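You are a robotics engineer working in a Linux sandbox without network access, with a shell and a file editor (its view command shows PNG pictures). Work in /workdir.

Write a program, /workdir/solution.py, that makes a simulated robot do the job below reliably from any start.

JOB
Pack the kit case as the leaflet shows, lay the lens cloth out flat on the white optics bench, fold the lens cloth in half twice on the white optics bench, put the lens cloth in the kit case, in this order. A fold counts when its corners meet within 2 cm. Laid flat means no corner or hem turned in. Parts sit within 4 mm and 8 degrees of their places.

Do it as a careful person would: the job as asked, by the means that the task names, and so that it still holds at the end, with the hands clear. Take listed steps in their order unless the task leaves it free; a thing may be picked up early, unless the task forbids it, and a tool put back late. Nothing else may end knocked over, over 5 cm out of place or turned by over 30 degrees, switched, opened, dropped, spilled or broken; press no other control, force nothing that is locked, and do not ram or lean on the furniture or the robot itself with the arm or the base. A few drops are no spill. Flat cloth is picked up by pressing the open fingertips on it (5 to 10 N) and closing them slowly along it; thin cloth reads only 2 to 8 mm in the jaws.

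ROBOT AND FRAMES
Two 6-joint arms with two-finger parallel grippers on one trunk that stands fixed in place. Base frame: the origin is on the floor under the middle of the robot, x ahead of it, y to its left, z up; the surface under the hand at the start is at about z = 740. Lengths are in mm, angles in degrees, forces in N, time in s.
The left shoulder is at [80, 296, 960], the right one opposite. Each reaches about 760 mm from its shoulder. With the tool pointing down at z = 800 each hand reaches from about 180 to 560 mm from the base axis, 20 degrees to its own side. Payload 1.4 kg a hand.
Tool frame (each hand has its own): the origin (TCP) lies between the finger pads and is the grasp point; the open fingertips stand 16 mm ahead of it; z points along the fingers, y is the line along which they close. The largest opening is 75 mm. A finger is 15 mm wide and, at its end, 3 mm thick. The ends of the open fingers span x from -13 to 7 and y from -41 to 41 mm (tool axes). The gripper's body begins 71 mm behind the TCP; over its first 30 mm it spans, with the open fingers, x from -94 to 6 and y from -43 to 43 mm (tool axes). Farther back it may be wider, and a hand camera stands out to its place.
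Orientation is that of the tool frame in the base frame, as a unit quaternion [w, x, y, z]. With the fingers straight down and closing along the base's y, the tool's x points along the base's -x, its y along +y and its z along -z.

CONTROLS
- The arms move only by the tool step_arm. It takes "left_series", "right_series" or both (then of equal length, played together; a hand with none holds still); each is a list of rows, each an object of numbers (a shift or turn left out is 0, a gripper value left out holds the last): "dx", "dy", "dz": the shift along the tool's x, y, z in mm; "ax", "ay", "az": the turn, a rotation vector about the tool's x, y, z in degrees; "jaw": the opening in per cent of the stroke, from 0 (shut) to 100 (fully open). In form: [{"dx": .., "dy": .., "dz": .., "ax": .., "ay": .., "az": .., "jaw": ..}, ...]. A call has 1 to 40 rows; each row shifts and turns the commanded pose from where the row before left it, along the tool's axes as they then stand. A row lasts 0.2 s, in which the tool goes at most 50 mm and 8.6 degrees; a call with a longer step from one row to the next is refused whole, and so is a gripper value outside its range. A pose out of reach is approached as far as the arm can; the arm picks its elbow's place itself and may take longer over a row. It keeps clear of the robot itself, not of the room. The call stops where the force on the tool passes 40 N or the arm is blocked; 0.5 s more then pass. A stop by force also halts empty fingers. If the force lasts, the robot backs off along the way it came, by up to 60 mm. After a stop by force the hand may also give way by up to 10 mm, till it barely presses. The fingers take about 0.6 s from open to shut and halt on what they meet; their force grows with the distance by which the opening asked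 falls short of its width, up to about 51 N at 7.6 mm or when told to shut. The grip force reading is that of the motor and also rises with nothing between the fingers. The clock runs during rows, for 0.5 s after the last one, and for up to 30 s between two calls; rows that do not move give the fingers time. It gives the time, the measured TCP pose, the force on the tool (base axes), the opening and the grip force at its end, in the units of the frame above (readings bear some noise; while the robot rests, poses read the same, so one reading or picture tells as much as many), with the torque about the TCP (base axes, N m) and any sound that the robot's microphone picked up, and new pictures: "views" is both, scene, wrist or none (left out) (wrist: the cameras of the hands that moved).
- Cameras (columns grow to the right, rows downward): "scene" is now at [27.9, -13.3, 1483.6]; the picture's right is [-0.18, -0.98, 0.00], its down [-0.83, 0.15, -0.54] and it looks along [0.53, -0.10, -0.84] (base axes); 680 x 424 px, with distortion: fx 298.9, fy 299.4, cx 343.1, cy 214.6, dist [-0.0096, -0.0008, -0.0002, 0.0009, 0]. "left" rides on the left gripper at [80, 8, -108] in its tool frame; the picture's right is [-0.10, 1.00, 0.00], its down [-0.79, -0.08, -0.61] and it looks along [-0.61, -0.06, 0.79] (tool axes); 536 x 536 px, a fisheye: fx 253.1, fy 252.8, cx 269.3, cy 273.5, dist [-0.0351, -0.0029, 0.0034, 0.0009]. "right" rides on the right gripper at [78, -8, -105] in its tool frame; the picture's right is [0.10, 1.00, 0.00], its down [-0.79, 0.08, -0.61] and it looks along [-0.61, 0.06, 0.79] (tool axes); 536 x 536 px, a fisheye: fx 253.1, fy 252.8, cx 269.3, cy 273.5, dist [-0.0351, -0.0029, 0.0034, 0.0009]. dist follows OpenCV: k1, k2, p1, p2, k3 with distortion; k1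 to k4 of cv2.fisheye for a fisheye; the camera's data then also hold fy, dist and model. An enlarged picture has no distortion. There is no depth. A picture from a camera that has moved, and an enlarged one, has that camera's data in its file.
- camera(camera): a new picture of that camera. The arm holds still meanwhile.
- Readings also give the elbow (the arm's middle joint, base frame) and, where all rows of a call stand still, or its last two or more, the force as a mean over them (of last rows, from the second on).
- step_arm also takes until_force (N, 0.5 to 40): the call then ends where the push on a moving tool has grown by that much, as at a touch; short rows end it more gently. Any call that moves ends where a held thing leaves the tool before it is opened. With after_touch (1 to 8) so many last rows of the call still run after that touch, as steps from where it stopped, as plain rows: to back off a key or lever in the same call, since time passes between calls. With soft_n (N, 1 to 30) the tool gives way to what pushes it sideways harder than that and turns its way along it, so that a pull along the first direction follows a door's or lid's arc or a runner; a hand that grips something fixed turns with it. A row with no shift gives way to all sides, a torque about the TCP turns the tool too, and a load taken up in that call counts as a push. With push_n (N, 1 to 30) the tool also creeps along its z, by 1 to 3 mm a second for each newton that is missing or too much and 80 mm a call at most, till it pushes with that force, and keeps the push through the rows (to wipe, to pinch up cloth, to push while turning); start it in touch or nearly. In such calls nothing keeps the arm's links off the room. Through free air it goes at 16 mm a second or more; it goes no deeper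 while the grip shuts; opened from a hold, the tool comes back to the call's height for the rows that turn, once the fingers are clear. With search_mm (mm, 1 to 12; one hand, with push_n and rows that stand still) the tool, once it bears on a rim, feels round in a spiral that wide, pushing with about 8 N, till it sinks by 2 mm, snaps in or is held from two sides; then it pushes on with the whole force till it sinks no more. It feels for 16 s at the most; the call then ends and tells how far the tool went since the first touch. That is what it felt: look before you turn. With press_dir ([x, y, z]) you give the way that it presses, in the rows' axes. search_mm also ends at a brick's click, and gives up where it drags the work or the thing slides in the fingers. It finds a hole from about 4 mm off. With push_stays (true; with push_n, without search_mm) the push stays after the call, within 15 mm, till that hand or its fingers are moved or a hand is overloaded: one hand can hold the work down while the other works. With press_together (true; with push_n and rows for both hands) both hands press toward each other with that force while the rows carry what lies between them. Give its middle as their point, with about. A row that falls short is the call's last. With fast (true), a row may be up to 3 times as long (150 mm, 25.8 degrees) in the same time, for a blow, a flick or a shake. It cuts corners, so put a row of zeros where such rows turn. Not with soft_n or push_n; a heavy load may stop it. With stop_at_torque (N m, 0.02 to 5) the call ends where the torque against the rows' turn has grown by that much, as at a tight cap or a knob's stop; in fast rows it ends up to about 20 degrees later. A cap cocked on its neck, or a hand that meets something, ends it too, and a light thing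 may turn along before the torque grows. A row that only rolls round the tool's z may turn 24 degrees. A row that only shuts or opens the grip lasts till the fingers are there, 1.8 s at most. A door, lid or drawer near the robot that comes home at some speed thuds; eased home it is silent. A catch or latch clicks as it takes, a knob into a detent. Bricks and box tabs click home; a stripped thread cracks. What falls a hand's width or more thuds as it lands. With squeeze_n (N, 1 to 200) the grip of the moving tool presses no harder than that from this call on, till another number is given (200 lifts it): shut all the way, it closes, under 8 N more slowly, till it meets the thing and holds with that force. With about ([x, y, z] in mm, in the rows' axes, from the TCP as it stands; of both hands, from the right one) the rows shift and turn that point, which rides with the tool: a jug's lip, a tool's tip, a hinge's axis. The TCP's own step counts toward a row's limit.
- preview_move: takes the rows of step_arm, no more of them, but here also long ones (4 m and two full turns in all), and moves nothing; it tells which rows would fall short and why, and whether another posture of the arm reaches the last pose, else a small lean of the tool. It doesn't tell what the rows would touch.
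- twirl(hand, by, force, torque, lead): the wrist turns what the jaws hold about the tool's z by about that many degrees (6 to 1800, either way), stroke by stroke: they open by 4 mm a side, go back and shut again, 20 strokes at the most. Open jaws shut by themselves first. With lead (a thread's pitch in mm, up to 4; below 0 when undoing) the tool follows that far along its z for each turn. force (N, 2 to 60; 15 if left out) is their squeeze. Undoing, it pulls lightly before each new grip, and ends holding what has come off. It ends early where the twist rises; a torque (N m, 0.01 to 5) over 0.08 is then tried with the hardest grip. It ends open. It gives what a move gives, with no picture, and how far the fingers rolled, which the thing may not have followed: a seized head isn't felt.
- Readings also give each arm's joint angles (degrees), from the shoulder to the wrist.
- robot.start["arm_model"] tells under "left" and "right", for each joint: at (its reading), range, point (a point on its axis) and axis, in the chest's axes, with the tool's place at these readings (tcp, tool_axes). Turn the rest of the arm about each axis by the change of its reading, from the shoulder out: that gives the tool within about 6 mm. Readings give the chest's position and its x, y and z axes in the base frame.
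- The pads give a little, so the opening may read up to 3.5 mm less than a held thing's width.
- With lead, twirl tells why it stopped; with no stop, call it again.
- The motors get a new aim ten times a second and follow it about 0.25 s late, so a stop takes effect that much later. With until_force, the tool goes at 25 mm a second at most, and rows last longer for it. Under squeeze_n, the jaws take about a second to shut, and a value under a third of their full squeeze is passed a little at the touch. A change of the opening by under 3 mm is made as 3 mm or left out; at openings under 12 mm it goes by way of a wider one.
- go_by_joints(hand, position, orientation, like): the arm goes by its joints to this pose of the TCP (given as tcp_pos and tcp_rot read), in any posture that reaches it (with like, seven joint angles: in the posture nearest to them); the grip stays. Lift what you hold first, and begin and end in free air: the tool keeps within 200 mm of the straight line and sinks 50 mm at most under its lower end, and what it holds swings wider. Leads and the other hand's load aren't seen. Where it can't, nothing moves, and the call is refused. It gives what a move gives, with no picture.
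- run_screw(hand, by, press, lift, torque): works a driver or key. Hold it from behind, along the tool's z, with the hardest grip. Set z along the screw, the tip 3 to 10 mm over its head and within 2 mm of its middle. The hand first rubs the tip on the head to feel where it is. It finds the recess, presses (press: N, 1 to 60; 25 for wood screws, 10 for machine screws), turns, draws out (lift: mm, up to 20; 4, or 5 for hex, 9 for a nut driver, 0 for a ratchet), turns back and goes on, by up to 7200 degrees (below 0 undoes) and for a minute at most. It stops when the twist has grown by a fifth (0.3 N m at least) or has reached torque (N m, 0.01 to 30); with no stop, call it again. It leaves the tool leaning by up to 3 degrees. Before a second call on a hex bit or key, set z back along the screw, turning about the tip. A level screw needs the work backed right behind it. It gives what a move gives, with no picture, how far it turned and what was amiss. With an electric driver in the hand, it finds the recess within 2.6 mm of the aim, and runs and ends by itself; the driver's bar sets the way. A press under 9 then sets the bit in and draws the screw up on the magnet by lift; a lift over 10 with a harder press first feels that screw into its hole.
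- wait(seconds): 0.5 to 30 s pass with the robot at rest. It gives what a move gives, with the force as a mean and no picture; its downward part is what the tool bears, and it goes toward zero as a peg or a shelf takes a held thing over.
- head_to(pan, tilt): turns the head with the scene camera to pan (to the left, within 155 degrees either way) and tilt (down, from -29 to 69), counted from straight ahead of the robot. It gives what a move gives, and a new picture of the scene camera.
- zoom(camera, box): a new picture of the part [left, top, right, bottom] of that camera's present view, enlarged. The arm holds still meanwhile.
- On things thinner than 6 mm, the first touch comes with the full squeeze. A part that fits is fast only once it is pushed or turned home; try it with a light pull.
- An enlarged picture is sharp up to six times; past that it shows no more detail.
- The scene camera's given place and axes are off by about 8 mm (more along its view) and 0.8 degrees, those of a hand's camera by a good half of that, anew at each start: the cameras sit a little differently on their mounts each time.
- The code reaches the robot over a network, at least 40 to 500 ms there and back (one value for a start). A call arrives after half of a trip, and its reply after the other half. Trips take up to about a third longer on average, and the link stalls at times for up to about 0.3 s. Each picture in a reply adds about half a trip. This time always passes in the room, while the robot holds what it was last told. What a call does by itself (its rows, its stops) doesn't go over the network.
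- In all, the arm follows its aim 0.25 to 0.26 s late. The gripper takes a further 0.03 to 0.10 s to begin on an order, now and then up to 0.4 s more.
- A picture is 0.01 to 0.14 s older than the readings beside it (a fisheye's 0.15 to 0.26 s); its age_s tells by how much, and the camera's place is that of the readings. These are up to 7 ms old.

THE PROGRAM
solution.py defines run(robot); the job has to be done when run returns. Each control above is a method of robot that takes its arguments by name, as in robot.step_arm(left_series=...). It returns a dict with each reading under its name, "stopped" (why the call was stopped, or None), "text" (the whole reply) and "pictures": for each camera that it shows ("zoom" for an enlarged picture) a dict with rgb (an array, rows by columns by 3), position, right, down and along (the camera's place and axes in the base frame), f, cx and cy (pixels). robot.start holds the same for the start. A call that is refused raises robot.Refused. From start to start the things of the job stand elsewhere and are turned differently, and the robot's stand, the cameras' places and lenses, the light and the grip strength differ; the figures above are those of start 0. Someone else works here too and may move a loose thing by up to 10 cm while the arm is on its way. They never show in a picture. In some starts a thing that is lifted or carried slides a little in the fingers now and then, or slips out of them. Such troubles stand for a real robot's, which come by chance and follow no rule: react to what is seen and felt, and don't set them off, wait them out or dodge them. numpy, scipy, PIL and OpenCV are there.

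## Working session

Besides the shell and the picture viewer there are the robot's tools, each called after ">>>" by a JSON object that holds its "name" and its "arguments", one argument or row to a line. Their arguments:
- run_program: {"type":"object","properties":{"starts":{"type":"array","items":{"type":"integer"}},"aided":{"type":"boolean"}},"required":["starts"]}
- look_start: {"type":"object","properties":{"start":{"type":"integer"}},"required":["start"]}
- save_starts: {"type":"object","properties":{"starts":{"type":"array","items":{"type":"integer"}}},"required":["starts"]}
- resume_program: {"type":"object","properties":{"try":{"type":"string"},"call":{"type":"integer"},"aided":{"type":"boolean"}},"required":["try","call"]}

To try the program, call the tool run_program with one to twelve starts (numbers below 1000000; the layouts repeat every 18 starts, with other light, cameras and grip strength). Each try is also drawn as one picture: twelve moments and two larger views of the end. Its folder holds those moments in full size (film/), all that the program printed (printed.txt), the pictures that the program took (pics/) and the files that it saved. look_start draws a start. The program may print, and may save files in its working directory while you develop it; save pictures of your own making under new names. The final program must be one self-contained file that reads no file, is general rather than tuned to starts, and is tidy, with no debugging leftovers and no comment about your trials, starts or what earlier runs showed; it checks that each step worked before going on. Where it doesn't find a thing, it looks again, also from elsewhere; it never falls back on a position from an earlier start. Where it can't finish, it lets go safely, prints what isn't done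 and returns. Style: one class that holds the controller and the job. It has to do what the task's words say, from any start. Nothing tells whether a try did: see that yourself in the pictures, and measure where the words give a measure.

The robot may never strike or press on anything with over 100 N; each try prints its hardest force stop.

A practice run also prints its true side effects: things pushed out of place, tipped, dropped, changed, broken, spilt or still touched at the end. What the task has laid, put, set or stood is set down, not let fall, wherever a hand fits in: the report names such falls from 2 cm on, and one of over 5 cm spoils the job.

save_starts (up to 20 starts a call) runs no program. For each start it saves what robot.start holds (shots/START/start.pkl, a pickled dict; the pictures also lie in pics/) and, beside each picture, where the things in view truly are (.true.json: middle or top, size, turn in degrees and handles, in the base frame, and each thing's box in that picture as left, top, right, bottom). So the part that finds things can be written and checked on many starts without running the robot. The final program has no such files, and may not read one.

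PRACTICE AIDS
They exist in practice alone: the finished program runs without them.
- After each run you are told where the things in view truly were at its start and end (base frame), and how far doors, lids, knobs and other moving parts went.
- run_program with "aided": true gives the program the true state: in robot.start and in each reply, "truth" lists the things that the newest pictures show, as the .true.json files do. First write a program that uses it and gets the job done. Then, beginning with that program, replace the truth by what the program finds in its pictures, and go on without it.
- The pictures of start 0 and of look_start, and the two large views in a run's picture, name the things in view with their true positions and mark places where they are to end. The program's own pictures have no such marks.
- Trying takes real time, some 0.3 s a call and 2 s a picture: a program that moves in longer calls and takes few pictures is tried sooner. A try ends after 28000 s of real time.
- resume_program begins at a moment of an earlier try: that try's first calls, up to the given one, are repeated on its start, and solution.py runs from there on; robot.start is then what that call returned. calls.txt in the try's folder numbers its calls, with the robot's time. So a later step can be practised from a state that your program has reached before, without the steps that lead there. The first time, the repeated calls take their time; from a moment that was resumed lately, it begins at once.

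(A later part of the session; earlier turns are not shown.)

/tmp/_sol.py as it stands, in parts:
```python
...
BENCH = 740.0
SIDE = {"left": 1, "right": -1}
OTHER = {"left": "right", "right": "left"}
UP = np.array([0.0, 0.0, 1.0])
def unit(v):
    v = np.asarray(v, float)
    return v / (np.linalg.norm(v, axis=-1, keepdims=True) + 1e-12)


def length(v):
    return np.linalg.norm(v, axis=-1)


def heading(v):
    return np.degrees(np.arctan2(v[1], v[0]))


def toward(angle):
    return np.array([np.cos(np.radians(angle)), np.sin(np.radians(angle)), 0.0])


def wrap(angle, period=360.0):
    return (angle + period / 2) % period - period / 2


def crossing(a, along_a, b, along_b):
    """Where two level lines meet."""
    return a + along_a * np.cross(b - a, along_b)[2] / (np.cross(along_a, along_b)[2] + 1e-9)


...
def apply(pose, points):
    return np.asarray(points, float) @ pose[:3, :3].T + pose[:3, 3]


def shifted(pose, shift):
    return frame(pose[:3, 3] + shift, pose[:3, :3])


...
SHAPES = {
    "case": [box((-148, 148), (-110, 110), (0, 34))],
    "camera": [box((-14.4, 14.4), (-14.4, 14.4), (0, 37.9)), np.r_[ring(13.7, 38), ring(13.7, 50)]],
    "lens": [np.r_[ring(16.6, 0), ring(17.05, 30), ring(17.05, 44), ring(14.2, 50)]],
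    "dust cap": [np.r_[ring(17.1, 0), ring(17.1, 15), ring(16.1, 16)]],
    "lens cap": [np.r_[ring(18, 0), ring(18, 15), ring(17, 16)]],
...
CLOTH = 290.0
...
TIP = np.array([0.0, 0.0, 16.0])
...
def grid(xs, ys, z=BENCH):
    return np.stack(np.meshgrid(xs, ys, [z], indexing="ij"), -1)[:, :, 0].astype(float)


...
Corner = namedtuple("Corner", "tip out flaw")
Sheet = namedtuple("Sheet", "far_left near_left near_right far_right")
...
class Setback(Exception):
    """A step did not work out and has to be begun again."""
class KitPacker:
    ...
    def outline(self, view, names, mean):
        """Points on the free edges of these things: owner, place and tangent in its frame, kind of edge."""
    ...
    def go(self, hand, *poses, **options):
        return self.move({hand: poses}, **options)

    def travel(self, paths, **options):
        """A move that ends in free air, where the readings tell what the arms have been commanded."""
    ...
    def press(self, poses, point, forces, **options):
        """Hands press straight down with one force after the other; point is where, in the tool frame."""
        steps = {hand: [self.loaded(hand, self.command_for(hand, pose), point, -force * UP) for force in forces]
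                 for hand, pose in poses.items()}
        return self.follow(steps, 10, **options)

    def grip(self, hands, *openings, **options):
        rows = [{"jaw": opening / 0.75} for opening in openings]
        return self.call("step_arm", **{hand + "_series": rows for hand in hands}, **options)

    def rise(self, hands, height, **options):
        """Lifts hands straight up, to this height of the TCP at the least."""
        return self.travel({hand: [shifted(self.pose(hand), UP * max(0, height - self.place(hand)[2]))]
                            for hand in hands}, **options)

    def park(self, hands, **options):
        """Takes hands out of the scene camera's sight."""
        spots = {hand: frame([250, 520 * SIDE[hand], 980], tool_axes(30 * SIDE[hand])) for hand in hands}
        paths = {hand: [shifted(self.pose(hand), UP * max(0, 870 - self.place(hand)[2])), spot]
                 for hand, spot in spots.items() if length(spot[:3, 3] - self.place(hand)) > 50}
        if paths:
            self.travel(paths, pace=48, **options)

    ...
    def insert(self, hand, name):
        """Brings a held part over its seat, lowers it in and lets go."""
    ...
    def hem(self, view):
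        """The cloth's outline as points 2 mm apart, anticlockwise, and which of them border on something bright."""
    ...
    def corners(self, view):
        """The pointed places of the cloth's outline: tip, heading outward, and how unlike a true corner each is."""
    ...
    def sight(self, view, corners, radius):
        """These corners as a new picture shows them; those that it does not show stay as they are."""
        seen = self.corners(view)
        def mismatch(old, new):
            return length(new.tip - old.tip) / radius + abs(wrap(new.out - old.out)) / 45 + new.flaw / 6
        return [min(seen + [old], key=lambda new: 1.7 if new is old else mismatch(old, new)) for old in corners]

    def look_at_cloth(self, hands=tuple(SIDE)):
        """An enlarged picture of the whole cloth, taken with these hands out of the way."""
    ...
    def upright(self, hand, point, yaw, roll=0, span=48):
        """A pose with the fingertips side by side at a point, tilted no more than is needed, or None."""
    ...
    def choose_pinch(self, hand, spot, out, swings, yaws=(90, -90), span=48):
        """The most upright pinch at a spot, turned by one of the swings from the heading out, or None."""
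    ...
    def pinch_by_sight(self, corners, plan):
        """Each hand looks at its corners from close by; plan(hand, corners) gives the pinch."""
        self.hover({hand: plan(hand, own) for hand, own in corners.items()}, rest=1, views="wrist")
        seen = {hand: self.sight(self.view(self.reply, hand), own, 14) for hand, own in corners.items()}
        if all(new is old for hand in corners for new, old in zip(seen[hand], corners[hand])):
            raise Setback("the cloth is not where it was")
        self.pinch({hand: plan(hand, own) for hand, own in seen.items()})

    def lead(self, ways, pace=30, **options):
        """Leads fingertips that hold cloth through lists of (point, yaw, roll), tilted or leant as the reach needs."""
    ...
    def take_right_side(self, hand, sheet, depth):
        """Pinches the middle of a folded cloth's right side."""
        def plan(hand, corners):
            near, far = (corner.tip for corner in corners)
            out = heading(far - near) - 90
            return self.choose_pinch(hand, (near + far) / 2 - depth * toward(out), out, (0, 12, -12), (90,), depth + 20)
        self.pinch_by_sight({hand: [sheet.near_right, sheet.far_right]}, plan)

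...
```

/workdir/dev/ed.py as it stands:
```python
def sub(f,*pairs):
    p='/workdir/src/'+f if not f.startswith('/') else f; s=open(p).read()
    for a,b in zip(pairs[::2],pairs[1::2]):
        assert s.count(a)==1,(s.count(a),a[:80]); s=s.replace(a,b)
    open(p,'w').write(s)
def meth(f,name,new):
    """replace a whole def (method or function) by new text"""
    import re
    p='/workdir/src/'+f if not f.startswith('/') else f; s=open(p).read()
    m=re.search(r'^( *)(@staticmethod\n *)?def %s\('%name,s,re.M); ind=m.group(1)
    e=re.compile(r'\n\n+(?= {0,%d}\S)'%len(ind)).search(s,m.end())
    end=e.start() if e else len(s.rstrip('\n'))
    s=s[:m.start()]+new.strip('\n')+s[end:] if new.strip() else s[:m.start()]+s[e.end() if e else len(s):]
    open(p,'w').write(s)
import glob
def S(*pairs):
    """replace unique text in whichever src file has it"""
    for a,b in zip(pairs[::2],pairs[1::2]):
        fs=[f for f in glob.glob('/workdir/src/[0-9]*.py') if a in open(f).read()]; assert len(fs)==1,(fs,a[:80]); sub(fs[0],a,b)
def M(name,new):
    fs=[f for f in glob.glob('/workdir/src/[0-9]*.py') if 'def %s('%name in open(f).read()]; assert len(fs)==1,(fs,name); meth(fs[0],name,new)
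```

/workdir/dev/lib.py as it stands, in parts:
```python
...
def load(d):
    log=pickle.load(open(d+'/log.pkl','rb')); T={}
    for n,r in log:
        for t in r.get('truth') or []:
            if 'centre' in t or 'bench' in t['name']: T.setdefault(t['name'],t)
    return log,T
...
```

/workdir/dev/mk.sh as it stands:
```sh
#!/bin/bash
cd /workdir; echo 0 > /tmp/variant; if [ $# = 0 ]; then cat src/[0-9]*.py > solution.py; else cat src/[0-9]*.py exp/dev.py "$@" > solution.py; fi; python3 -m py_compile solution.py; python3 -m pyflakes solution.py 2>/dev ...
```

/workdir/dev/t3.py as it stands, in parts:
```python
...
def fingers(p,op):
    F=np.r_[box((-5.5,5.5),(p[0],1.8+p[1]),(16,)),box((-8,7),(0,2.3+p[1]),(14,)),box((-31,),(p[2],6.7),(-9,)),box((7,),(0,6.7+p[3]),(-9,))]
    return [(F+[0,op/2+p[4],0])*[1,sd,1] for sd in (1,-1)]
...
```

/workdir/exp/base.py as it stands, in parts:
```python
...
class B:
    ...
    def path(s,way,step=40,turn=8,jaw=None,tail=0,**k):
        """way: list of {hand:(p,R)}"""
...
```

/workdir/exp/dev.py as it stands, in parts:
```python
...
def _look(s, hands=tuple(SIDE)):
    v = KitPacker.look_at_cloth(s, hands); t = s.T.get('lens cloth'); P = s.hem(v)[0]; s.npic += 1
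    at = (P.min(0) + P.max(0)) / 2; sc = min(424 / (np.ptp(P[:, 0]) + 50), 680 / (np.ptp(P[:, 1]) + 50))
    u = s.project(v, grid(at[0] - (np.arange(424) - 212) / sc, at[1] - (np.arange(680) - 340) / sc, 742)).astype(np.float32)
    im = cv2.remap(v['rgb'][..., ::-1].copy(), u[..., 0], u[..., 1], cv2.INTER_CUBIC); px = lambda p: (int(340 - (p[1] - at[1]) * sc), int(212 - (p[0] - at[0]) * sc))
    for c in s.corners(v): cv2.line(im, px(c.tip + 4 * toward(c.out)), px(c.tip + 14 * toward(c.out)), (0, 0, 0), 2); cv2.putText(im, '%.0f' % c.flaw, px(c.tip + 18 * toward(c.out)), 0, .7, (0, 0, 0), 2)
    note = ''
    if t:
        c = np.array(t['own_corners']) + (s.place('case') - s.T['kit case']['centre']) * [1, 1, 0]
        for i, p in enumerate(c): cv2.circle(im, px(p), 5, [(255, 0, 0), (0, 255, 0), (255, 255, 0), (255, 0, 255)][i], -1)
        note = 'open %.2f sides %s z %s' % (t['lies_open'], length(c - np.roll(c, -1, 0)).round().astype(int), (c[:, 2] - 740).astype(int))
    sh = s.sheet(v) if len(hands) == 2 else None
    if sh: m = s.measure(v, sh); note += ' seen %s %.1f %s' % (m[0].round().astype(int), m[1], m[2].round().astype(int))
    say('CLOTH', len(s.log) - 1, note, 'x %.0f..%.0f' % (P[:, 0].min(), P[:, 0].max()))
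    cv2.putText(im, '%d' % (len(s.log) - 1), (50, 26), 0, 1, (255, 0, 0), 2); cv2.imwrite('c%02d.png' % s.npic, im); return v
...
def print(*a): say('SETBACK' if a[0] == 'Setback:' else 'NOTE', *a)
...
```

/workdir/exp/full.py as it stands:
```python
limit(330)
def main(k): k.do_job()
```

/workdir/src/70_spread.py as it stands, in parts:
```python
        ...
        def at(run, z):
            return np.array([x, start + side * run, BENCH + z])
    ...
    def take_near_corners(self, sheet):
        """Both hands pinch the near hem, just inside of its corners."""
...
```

```bash
cd /workdir; cp -r src dev/src_056; cat > dev/p1.py <<'E'
import sys; sys.path.insert(0,'/workdir/dev')
from ed import *
S('''Pinch = namedtuple("Pinch", "spot out yaw span", defaults=(48,))''','''Pinch = namedtuple("Pinch", "spot out yaw span least_tilt")''')
S('''def at_height(point, z):''','''def line_through(points):
    """A point on, and the direction of, the level line that fits these points best."""
    dx, dy, x, y = cv2.fitLine(points[:, :2].astype(np.float32), cv2.DIST_L1, 0, 0.01, 0.01).ravel()
    return np.array([x, y, points[0, 2]]), np.array([dx, dy, 0.0])


def stretch(loop, first, last):
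    """The points of a closed outline from one index on to another."""
    return np.roll(loop, -first, 0)[:max((last - first) % len(loop), 8)]


def at_height(point, z):''')
M('sheet','''
    def sheet(self, view):
        """The four-sided figure that fits the cloth's outline. A corner's flaw is how far the cloth falls short of it."""
        points = self.hem(view)[0]
        outs = wrap(cv2.minAreaRect(points[:, :2].astype(np.float32))[2], 90) + np.array([45, 135, -135, -45])
        ends = [np.argmax(points @ toward(out)) for out in outs]
        sides = [np.array_split(stretch(points, first, last), 8) for first, last in zip(ends, np.roll(ends, -1))]
        tips = [crossing(*line_through(np.concatenate(sides[i - 1][4:7])), *line_through(np.concatenate(sides[i][1:4])))
                for i in range(4)]
        return Sheet(*(Corner(tip, out, length(points - tip).min()) for tip, out in zip(tips, outs)))
''')
M('measure','''
    def measure(self, view, sheet):
        """The lengths of a sheet's left, near, right and far side, and how far the hem strays from them."""
        points = self.hem(view)[0]
        tips = np.array([corner.tip for corner in sheet])
        sides = np.roll(tips, -1, 0) - tips
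        inside = np.cross(unit(sides), points[:, None] - tips)[..., 2].min(1)
        return length(sides), np.abs(inside[length(points[:, None] - tips).min(1) > 40]).max(initial=0)
''')
M('count_folds','''
    def count_folds(self, view, sheet):
        """How often the cloth is neatly folded, to judge by its outline: 0 if it is spread, None if it is in disorder."""
        sides, stray = self.measure(view, sheet)
        whole, half = np.abs(sides - CLOTH - 3) < 11, np.abs(sides - CLOTH / 2 - 4) < 16
        if whole.all() and stray < 8:
            return 0
        if half[::2].all() and whole[1::2].all() and stray < 12:
            return 1
        return 2 if half.all() and stray < 15 else None

    def near_hems(self, view):
        """Pairs of a left and a right corner with a straight edge between them that faces the robot, the best first."""
        points, options = self.hem(view)[0], []
        if cv2.contourArea(points[:, :2].astype(np.float32)) < 0.57 * CLOTH ** 2:
            return []
        for left, right in itertools.permutations(self.corners(view), 2):
            edge = right.tip - left.tip
            between = stretch(points, *(np.argmin(length(points - corner.tip)) for corner in (left, right)))
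            bent, skew = np.abs(np.cross(unit(edge), between - left.tip)[:, 2]).max(), abs(wrap(heading(edge) + 90))
            if 190 < length(edge) < CLOTH + 30 and skew < 50 and bent < 30:
                options.append((left.flaw + right.flaw + abs(length(edge) - CLOTH) / 8 + bent / 4 + skew / 15, left, right))
        return [option[1:] for option in sorted(options, key=lambda option: option[0])]
''')
E
python3 dev/p1.py; cat > dev/a2.py <<'E'
exec(open('/workdir/dev/lib.py').read())
E=pickle.load(open('/workdir/dev/looks.pkl','rb'))
for e in E:
    k=KitPacker.__new__(KitPacker); k.__dict__.update(e['state']); v=e['view']; c=e['c']
    if e['held']: continue
    sh=k.sheet(v); s,st=k.measure(v,sh); f=k.count_folds(v,sh)
    if e['open']<.55 and f is None and not (k.folds>0): continue
    nh=k.near_hems(v); o=''
    if nh: a,b=nh[0]; o='hem %d skew %d err %d %d'%(length(a.tip-b.tip),heading(b.tip-a.tip)+90,length((c-a.tip)[:,:2]).min(),length((c-b.tip)[:,:2]).min())
    j=[np.argmin(length(c-x.tip)) for x in sh]
    print(e['run'][-7:],e['n'],e['open'],f,s.round().astype(int),'%.0f'%st,np.array([x.flaw for x in sh]).round().astype(int),*(('true',np.array([length((c[i]-x.tip)[:2]) for i,x in zip(j,sh)]).round().astype(int),(c[j,2]-740).astype(int)) if e['open']>.9 else ()),o)
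E
python3 dev/a2.py
```

```text
_start0 231 0.65 None [294 279 223 205] 30 [14 30  9  2] 
_start0 237 0.65 None [295 279 224 204] 30 [15 30  9  2] 
_start0 245 0.65 None [293 279 223 205] 29 [14 30  9  2] 
_start0 249 0.65 None [294 279 224 204] 30 [14 30  9  2] 
_start0 257 0.65 None [295 279 224 206] 31 [16 30  9  3] 
_start0 261 0.65 None [294 279 224 203] 29 [14 30  9  2] 
_start0 265 0.65 None [295 279 224 206] 31 [16 30  9  3] 
_start1 135 0.89 None [267 297 266 288] 7 [1 5 1 1] hem 294 skew 4 err 9 3
_start1 156 0.99 0 [292 295 293 295] 2 [1 8 4 5] true [ 8 10  6  7] [ 5 11  2 12] hem 295 skew 2 err 9 7
_start1 168 0.99 0 [292 297 295 294] 3 [1 6 5 5] true [8 8 7 8] [ 4 10  3 13] hem 295 skew 2 err 9 6
_start1 194 0.98 0 [287 292 289 296] 3 [1 5 5 4] true [8 9 7 8] [ 3  8  5 12] hem 288 skew 1 err 5 4
_start1 207 0.52 1 [148 300 151 291] 2 [ 6  2  1 12] 
_start1 221 0.28 2 [160 149 151 154] 2 [ 4 12  5  7] 
_start1 235 0.28 2 [160 152 151 157] 3 [4 2 3 7] 
start10 145 0.84 None [265 297 250 291] 14 [ 3  4  1 14] hem 297 skew 0 err 4 5
start10 166 0.98 0 [296 294 293 292] 3 [4 3 7 7] true [12  5  7 12] [17  6  1 13] hem 293 skew 0 err 8 3
start10 178 0.99 0 [298 295 295 293] 5 [4 2 8 7] true [12  4  8 10] [17  6  1 12] hem 293 skew 0 err 7 3
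start10 197 0.5 1 [135 297 144 294] 5 [1 1 2 4] 
start10 211 0.27 None [140 135 157 168] 6 [8 2 1 2] 
start10 318 0.69 None [269 273 172 302] 12 [20  1 10 10] hem 274 skew 20 err 5 5
start13 225 0.76 None [203 293 239 291] 8 [6 3 1 3] hem 290 skew -9 err 1 4
start13 240 0.9 None [270 292 289 277] 10 [ 5  1  7 12] hem 295 skew -4 err 1 2
start13 261 0.88 None [263 296 268 287] 21 [ 5  2 12  2] hem 274 skew -3 err 2 16
start15 172 0.79 None [245 293 229 292] 7 [ 2  1 10  3] hem 279 skew 6 err 8 4
start15 193 0.97 0 [295 290 289 288] 3 [2 5 6 3] true [19  7  8  8] [19  8  1  1] hem 287 skew 0 err 5 9
start15 200 0.98 0 [297 296 286 288] 3 [3 3 7 3] true [18  9 10  7] [19  6  1  1] hem 292 skew 1 err 7 8
start15 213 0.51 1 [147 298 148 294] 2 [3 1 2 1] 
start15 227 0.26 2 [164 140 153 148] 4 [3 7 2 1] 
start15 294 0.65 None [234 233 178 276] 29 [ 1  9  2 15] hem 230 skew 7 err 20 24
start16 158 0.67 None [245 279 175 283] 15 [ 4  4  7 21] hem 259 skew 14 err 1 16
start16 179 0.97 None [297 288 281 295] 6 [5 8 1 8] true [ 5  8  4 16] [ 1  1  7 15] hem 287 skew 0 err 10 3
start16 186 0.98 0 [295 290 285 292] 6 [5 4 1 7] true [ 5  4  3 14] [ 1  1  4 14] 
start16 274 0.98 0 [292 291 292 291] 8 [ 9 11  0  7] true [ 9 13  4  4] [ 5 13  4  1] hem 277 skew 3 err 10 1
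start16 278 0.98 0 [292 291 292 291] 8 [ 8 11  0  7] true [ 9 13  4  4] [ 5 13  4  1] hem 278 skew 3 err 10 1
start16 282 0.98 0 [292 291 293 291] 8 [ 9 11  0  7] true [ 9 13  4  4] [ 5 13  4  1] hem 277 skew 3 err 10 1
start16 286 0.98 0 [292 292 292 291] 8 [ 9 11  1  7] true [ 9 13  4  4] [ 5 13  4  1] hem 277 skew 3 err 10 1
start16 296 0.98 0 [292 291 292 291] 8 [ 8 11  0  7] true [ 9 13  4  4] [ 5 13  4  1] hem 278 skew 3 err 10 1
start16 300 0.98 0 [292 291 292 291] 8 [ 9 11  0  7] true [ 9 13  4  4] [ 5 13  4  1] hem 277 skew 3 err 10 1
start16 306 0.98 0 [292 291 293 291] 8 [ 9 11  0  7] true [ 9 13  4  4] [ 5 13  4  1] hem 277 skew 3 err 10 1
_start4 172 0.88 None [262 296 267 247] 16 [2 3 3 5] hem 290 skew -12 err 12 6
_start4 187 0.94 None [282 289 292 286] 20 [11  7  3  1] true [20  1  4  2] [3 3 1 3] hem 290 skew -8 err 7 5
_start4 208 0.98 0 [292 293 291 289] 2 [3 7 1 8] true [ 8  5  7 12] [11 10  1  1] hem 291 skew 0 err 6 7
_start4 215 0.98 0 [289 290 295 294] 2 [3 7 1 4] true [6 5 8 5] [11 10  1  1] hem 289 skew 0 err 7 7
_start5 204 0.93 None [283 289 264 289] 5 [11  1  2  3] true [20  6  8  9] [ 1 10  5  8] hem 289 skew -5 err 4 5
_start5 221 0.97 None [290 290 282 292] 3 [9 3 4 0] true [15  6 12  7] [ 1  1 16  9] hem 287 skew -6 err 7 8
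_start5 236 0.94 None [289 295 289 277] 14 [ 9 13  2 12] true [20 13  3 12] [1 9 1 1] hem 274 skew -10 err 11 2
_start5 251 0.85 None [261 246 261 291] 45 [17  0  1  2] hem 284 skew -2 err 14 24
_start5 266 0.74 None [250 328 236 303] 80 [ 4 74  0  4] 
_start5 281 0.75 None [221 286 236 286] 8 [ 4  1  8 10] hem 284 skew 1 err 13 32
_start5 296 0.71 None [243 256 212 303] 21 [ 7 12  1  4] hem 230 skew 7 err 47 12
_start5 311 0.71 None [193 287 232 292] 5 [ 1  5 12  6] hem 291 skew -5 err 16 30
_start5 326 0.76 None [225 283 213 293] 8 [1 2 3 3] hem 290 skew 0 err 11 11
_start6 177 0.94 None [290 290 280 275] 16 [ 4 19  0 18] true [ 5 21  2 45] [14 20  1  1] hem 291 skew 2 err 18 2
_start6 198 0.95 0 [288 290 284 283] 6 [19  4  6  0] true [26  3 13  3] [6 4 7 7] hem 281 skew -4 err 2 4
_start6 221 0.9 None [264 290 284 284] 18 [ 7 20  3 15] hem 275 skew 0 err 14 2
_start9 132 0.75 None [247 293 194 275] 21 [6 2 4 3] hem 291 skew 16 err 4 1
_start9 153 0.97 0 [293 290 289 288] 5 [ 6 15  1  7] true [19 19  7 10] [11 18  1  3] hem 283 skew -5 err 10 4
_start9 202 0.67 None [146 287 267 293] 14 [ 3  7 13  3] hem 286 skew -23 err 15 4
_start9 217 0.98 0 [292 288 294 292] 5 [12  5  6  3] true [24 11  1  7] [ 8 14  1  3] hem 288 skew 1 err 9 3
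_start9 238 1.0 0 [294 295 296 296] 2 [ 1 13  6  8] true [ 7 17  1 20] [ 1  1  6 10] hem 279 skew 2 err 5 1
_start9 244 1.0 0 [294 295 296 296] 2 [ 1 13  6  8] true [ 7 17  1 20] [ 1  1  6 10] hem 280 skew 2 err 4 1
_start9 250 1.0 0 [294 295 296 296] 2 [ 1 13  6  9] true [ 7 17  1 20] [ 1  1  6 10] hem 280 skew 2 err 5 1
_start9 258 1.0 0 [294 295 296 296] 2 [ 1 13  6  9] true [ 7 17  1 20] [ 1  1  6 10] hem 280 skew 2 err 5 1
_start9 262 1.0 0 [294 295 296 296] 2 [ 1 13  6  8] true [ 7 17  1 20] [ 1  1  6 10] hem 279 skew 2 err 5 1
_start9 266 1.0 0 [294 295 296 296] 2 [ 1 13  6  8] true [ 7 17  1 20] [ 1  1  6 10] hem 280 skew 2 err 4 1
_start2 136 0.83 None [221 274 264 278] 17 [ 1 11  3  7] hem 290 skew -14 err 6 31
_start2 163 0.88 None [290 290 238 294] 5 [ 1  2 12  1] hem 300 skew 10 err 7 19
_start2 178 0.98 0 [290 290 293 292] 4 [ 3  2  2 11] true [ 4  5  2 21] [ 1  1  6 17] hem 292 skew 0 err 5 2
_start2 187 0.98 0 [290 289 293 294] 3 [2 1 2 5] true [5 5 2 7] [ 1  1  6 16] hem 291 skew 0 err 5 2
_start2 200 0.51 1 [147 299 147 290] 5 [1 2 1 1] 
_start2 214 0.26 2 [144 148 155 146] 2 [1 2 4 1] 
_start2 226 0.26 2 [147 154 147 160] 5 [1 2 4 1] 
start10 215 0.26 2 [149 149 153 148] 4 [13  2  4  2] 
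start10 215 0.26 2 [149 146 152 148] 4 [11  0  3  2] 
```

```bash
cd /workdir; cat > dev/p2.py <<'E'
import sys; sys.path.insert(0,'/workdir/dev')
from ed import *
S('''def upright(self, hand, point, yaw, roll=0, span=48):''','''def upright(self, hand, point, yaw, roll=0, span=0, least_tilt=0):''',
  '''for tilt in range(0, 43, 3):''','''for tilt in np.arange(least_tilt, 43, 3):''',
  '''spot, out, yaw, span = grasp''','''spot, out, yaw, span, least_tilt = grasp''',
  '''3.5 * np.sign(wrap(yaw - out)), span)''','''3.5 * np.sign(wrap(yaw - out)), span, least_tilt)''',
  '''yaws=(90, -90), span=48):''','''yaws=(90, -90), span=48, least_tilt=0):''',
  '''np.clip(room, 28, span))''','''np.clip(room, 28, span), least_tilt)''',
  '''def pinch(self, grasps, force=7.5):''','''def pinch(self, grasps, farther, force=7.5):''',
  '''grasp.spot - 5 * toward(grasp.out))''','''grasp.spot - farther * toward(grasp.out))''',
  '''self.pinch({hand: plan(hand, own) for hand, own in seen.items()})''','''self.pinch({hand: plan(hand, own) for hand, own in seen.items()}, 5)''')
open('/workdir/src/70_spread.py','w').write('''
    # ------------------------------------------------------------------ spreading the cloth

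    def case_side(self):
        return apply(self.pose("case"), SHAPES["case"][0])[:, 1].max()

    def work_place(self):
        """Where the middle of the spread cloth's near hem belongs, with room from the leaflet and the case."""
        y = max(self.case_side() + CLOTH / 2 + 45, 100)
        foot = apply(self.leaflet, grid([0], np.arange(-210, 211, 10), 0)[0])
        back = foot[np.abs(foot[:, 1] - y) < CLOTH / 2 + 20, 0].min(initial=800)
        return np.array([min(max(self.front_edge + 32, 282), max(back - CLOTH - 12, self.front_edge + 12)), y, BENCH])

    def take_any(self, hands, corners):
        """One of these hands pinches the first of these corners that it can get at. Gives that hand, or None."""
        for corner, order in itertools.product(corners, range(len(hands))):
            hand = sorted(hands, key=lambda hand: -SIDE[hand] * (corner.tip[1] + 60))[order]
            spot = corner.tip - 30 * toward(corner.out)
            grasp = self.choose_pinch(hand, spot, corner.out, (0, 25, -25, 50, -50, 80, -80))
            if grasp:
                self.pinch({hand: grasp}, 14)
                return hand
        return None

    def trail(self, hand, yaw):
        """Lets the cloth hang from a hand, then draws it out on the bench toward that hand's side."""
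        side, x, tip = SIDE[hand], max(self.front_edge + 125, 390), self.tip(hand)
        start = max(self.case_side() + 80, -200) if hand == "left" else 330
        way = [np.array([x, start + side * run, BENCH + z]) for run, z in ((70, 425), (0, 415), (120, 295), (290, 125), (420, 60))]
        self.lift([hand], 50)
        self.lead({hand: [(point, yaw) for point in [at_height((tip + way[0]) / 2, BENCH + 300)] + way[:2]]}, pace=36, rest=2)
        self.lead({hand: [(point, yaw) for point in way[2:]]})

    def take_two_tips(self, view):
        """One hand trails the cloth by a tip, so that it lies like a kite; the other takes a side tip of the kite."""
        points = self.hem(view)[0]
        middle = points.mean(0)
        def promise(corner):
            jut = corner.tip - middle
            return length(jut) + 0.3 * jut @ toward(-45) - 5 * corner.flaw + self.random.normal(0, 6 * self.lays)
        blunt = [Corner(point, heading(point - middle), 0) for point in points[::20]]
        holder = self.take_any(SIDE, sorted(self.corners(view), key=promise)[::-1] + sorted(blunt, key=promise)[::-1])
        if holder is None:
            raise Setback("no hand can get at the cloth")
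        for yaw, farthest in ((0, 320), (-60, 345), (30, 420)):
            self.trail(holder, yaw * SIDE[holder])
            view, held = self.look_at_cloth([OTHER[holder]]), self.tip(holder)
            tips = [corner for corner in self.corners(view) if 150 + 10 * corner.flaw < length(corner.tip - held) < farthest]
            tips.sort(key=lambda corner: corner.flaw + abs(length(corner.tip - held) - 250) / 20)
            if self.take_any([OTHER[holder]], tips):
                return
        raise Setback("no second tip of the cloth was found")

    def take_near_hem(self, hems):
        """Both hands pinch the first of these hems that they can get at, just inside of its corners."""
        for left, right in hems:
            across, apart = heading(left.tip - right.tip), length(left.tip - right.tip)
            def plan(hand, corners):
                spot = corners[0].tip - 13 * SIDE[hand] * toward(across) + 23 * toward(across - 90)
                return self.choose_pinch(hand, spot, across + 90, (0, 12, -12, 24, -24, 36, -36, 50, -50),
                                         (90 * SIDE[hand],), least_tilt=max(298 - apart, 0) / 6)
            if plan("left", [left]) and plan("right", [right]):
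                self.pinch_by_sight({"left": [left], "right": [right]}, plan)
                return True
        return False

    def lay(self):
        """Hangs the cloth taut between the hands and lays it out, away from the robot.

        Drawn up over the bench's edge, its lower hem cannot tuck under. It keeps sharp bends,
        so it is let go while it still slants down from the fingers.
        """
        (near, y, _), edge = self.work_place(), self.front_edge
        inward = {hand: toward(self.yaw(hand)) @ (self.tip(OTHER[hand]) - self.tip(hand)) > 0 for hand in SIDE}
        def apart():
            return length(self.tip("left") - self.tip("right"))
        def both(*way):
            return {hand: [(np.array([x, y + side * width / 2, BENCH + z]), -side * yaw * inward[hand]) for x, z, yaw in way]
                    for hand, side in SIDE.items()}
        width = max(apart() - 8, 240)
        self.lift(SIDE, 50)
        self.lead(both((near + 70, 170, 70), (near + 50, 315, 80)))
        while apart() > width - 10 and width < 400:
            width += 22
            self.lead(both((near + 50, 315, 80)), pace=12, rest=1)
        width = apart() + 5
        self.lead(both((max(edge - 35, 190), 305, 80), (max(edge - 35, 190), 215, 80)), pace=22)
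        self.lead(both((edge + 150, 150, 80), (near + 255, 42, 70)), pace=18)
        self.open_and_rise(SIDE)
        self.lays += 1

    def spread(self, view, _):
        if not self.take_near_hem(self.near_hems(view)):
            self.take_two_tips(view)
        self.lay()

    def smooth(self, corner):
        """Unrolls a curled corner with shut fingertips and presses it down."""
        for hand in sorted(SIDE, key=lambda hand: -SIDE[hand] * corner.tip[1]):
            for yaw in corner.out + np.array([90, -90, 0, 180]):
                way = [self.upright(hand, at_height(corner.tip - back * toward(corner.out), BENCH + z), yaw)
                       for back, z in ((50, 100), (50, 25), (46, 5), (24, 5), (16, 10), (8, 9), (6, 1))]
                if all(pose is not None for pose in way):
                    self.travel({hand: way[:2]}, jaw=0)
                    self.go(hand, *way[2:], pace=5, relative=True)
                    self.press({hand: way[-1]}, TIP, [5, 5, 0])
                    self.rise([hand], BENCH + 70, pace=15)
                    return self.park([hand])
''')
M('open_and_rise','''
    def lift(self, hands, by):
        self.travel({hand: [shifted(self.pose(hand), by * UP)] for hand in hands}, pace=18)

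    def open_and_rise(self, hands):
        self.grip(hands, 8, 16, 24, 36)
        self.lift(hands, 70)
''')
S('''        self.take_near_corners(sheet)
        y, back''','''        if not self.take_near_hem([sheet[1:3]]):
            raise Setback("the hands cannot get at the near hem")
        y, back''')
M('fold_again','''
    def fold_again(self, view, sheet):
        """The left hand brings the right side over onto the left one, and rolls over with it."""
        self.take_right_side("left", sheet, 35)
        start, right = self.tip("left"), unit(sheet.near_right.tip - sheet.near_left.tip)
        self.lead({"left": [(start + shift, heading(right) + 90) for shift in (10 * UP, 10 * right + 110 * UP)]}, pace=15)
        ends = [corner._replace(tip=corner.tip + 57 * right) for corner in (sheet.far_left, sheet.near_left)]
        for way in (((160, 125, -30), (110, 100, -65)), ((70, 62, -65),), ((44, 30, -62), (27, 15, -58))):
            middle, ahead = (ends[0].tip + ends[1].tip) / 2, heading(ends[0].tip - ends[1].tip)
            self.lead({"left": [(at_height(middle + short * toward(ahead - 90), BENCH + z), ahead, roll)
                                for short, z, roll in way]}, pace=16, rest=1, views="wrist")
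            ends = self.sight(self.view(self.reply, "left"), ends, 40)
        pose = self.pose("left")
        self.grip(["left"], 8, 16)
        self.go("left", *(shifted(pose, out * toward(ahead + 90) + z * UP) for out, z in ((45, 12), (70, 60))),
                pace=12, relative=True)
''')
S('''            curled = np.flatnonzero(self.measure(view, sheet)[2] > 5) if self.folds == 0 and not smoothed else []
            smoothed = len(curled) > 0
            for index in curled:
                self.smooth(sheet[index])
''','''            curled = [corner for corner in sheet if corner.flaw > 9] if self.folds == 0 and not smoothed else []
            smoothed = len(curled) > 0
            for corner in curled:
                self.smooth(corner)
''','''        self.folds = -1
        self.aim''','''        self.folds, self.lays = -1, 0
        self.aim''')
M('drop_off','''
    def drop_off(self, hands):
        """Lays cloth that these hands hold down well inside of the bench, with one hand alone."""
        keeper = min(hands, key=lambda hand: -SIDE[hand])
        if self.tip(keeper)[0] < self.front_edge + 60 and len(hands) == 2:
            self.lead({hand: [(self.tip(hand) + [90, 0, 40], self.yaw(hand))] for hand in hands})
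        self.grip([OTHER[keeper]], 20, 40)
        self.park([OTHER[keeper]])
        self.trail(keeper, 0)
        self.lead({keeper: [(at_height(self.tip(keeper) + [0, 15 * SIDE[keeper], 0], BENCH + 35), 0)]})
        self.open_and_rise([keeper])
''')
E
python3 dev/p2.py
sed -i "s|if sh: m = s.measure(v, sh); note += ' seen %s %.1f %s' % (m\[0\].round().astype(int), m\[1\], m\[2\].round().astype(int))|if sh: m = s.measure(v, sh); note += ' seen %s %.0f %s' % (m[0].round().astype(int), m[1], np.round([c.flaw for c in sh]).astype(int))|" exp/dev.py
cat > dev/a3.py <<'E'
exec(open('/workdir/dev/lib.py').read())
E=pickle.load(open('/workdir/dev/looks.pkl','rb')); last=None
for e in E:
    k=KitPacker.__new__(KitPacker); k.__dict__.update(e['state']); v=e['view']; c=e['c']
    err=lambda x:int(length((c-x.tip)[:,:2]).min())
    if not e['held']:
        if e['open']>.6 or k.folds>0: continue
        m=k.hem(v)[0].mean(0); b=max(k.corners(v),key=lambda x:length(x.tip-m)+.3*(x.tip-m)@toward(-45)-5*x.flaw); print(e['run'][-3:],e['n'],'first',err(b),end=' | ')
E
python3 dev/a3.py
```

```text
rt0 102 first 46 | rt0 125 first 45 | rt1 95 first 20 | rt1 207 first 6 | t10 96 first 8 | t10 197 first 2 | t12 114 first 8 | t12 137 first 7 | t12 238 first 8 | t13 157 first 4 | t13 278 first 9 | t13 301 first 9 | t13 324 first 14 | t15 92 first 6 | t15 113 first 55 | t15 136 first 49 | t15 213 first 10 | t16 109 first 12 | t17 112 first 46 | rt4 113 first 46 | rt4 136 first 43 | rt4 236 first 27 | rt5 101 first 3 | rt5 124 first 3 | rt5 151 first 12 | rt6 102 first 82 | rt9 109 first 6 | Traceback (most recent call last):
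  File "/workdir/dev/a3.py", line 7, in <module>
    if e['open']>.6 or k.folds>0: continue
                       ^^^^^^^
AttributeError: 'KitPacker' object has no attribute 'folds'
```

```bash
cd /workdir; cat > dev/a3.py <<'E'
exec(open('/workdir/dev/lib.py').read())
E=pickle.load(open('/workdir/dev/looks.pkl','rb')); D=[]; seen=set()
for e in E:
    k=KitPacker.__new__(KitPacker); k.__dict__.update(e['state']); v=e['view']; c=e['c']
    if not e['held'] and e['open']<.35 and e['run'] not in seen and getattr(k,'folds',-1)<0:
        seen.add(e['run']); D.append((k.hem(v)[0].mean(0),k.corners(v),c))
for w,a,f in ((.3,-45,5),(.5,-20,2),(.6,-20,2),(.7,-20,1.5),(.7,-30,3),(1,-20,2)):
    print(w,a,f,[int(length((c-max(C,key=lambda x:length(x.tip-m)+w*(x.tip-m)@toward(a)-f*x.flaw).tip)[:,:2]).min()) for m,C,c in D])
E
python3 dev/a3.py
```

```text
0.3 -45 5 [46, 20, 8, 8, 4, 6, 12, 46, 46, 3, 82, 6, 131]
0.5 -20 2 [46, 20, 8, 8, 4, 6, 12, 15, 5, 87, 4, 6, 131]
0.6 -20 2 [13, 20, 8, 8, 4, 6, 12, 15, 5, 87, 4, 6, 131]
0.7 -20 1.5 [13, 20, 8, 8, 4, 6, 12, 15, 5, 87, 4, 6, 131]
0.7 -30 3 [46, 20, 8, 8, 4, 6, 12, 15, 5, 3, 4, 6, 131]
1 -20 2 [13, 20, 8, 8, 4, 6, 12, 15, 5, 87, 4, 6, 131]
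```

```bash
cd /workdir; python3 - <<'E'
import sys; sys.path.insert(0,'/workdir/dev')
from ed import *
S('0.3 * jut @ toward(-45) - 5 * corner.flaw','0.8 * jut @ toward(-28) - 2.5 * corner.flaw')
E
sed -i 's/limit(330)/limit(300)/' exp/full.py; dev/mk.sh exp/full.py
```

```text
(no output)
```

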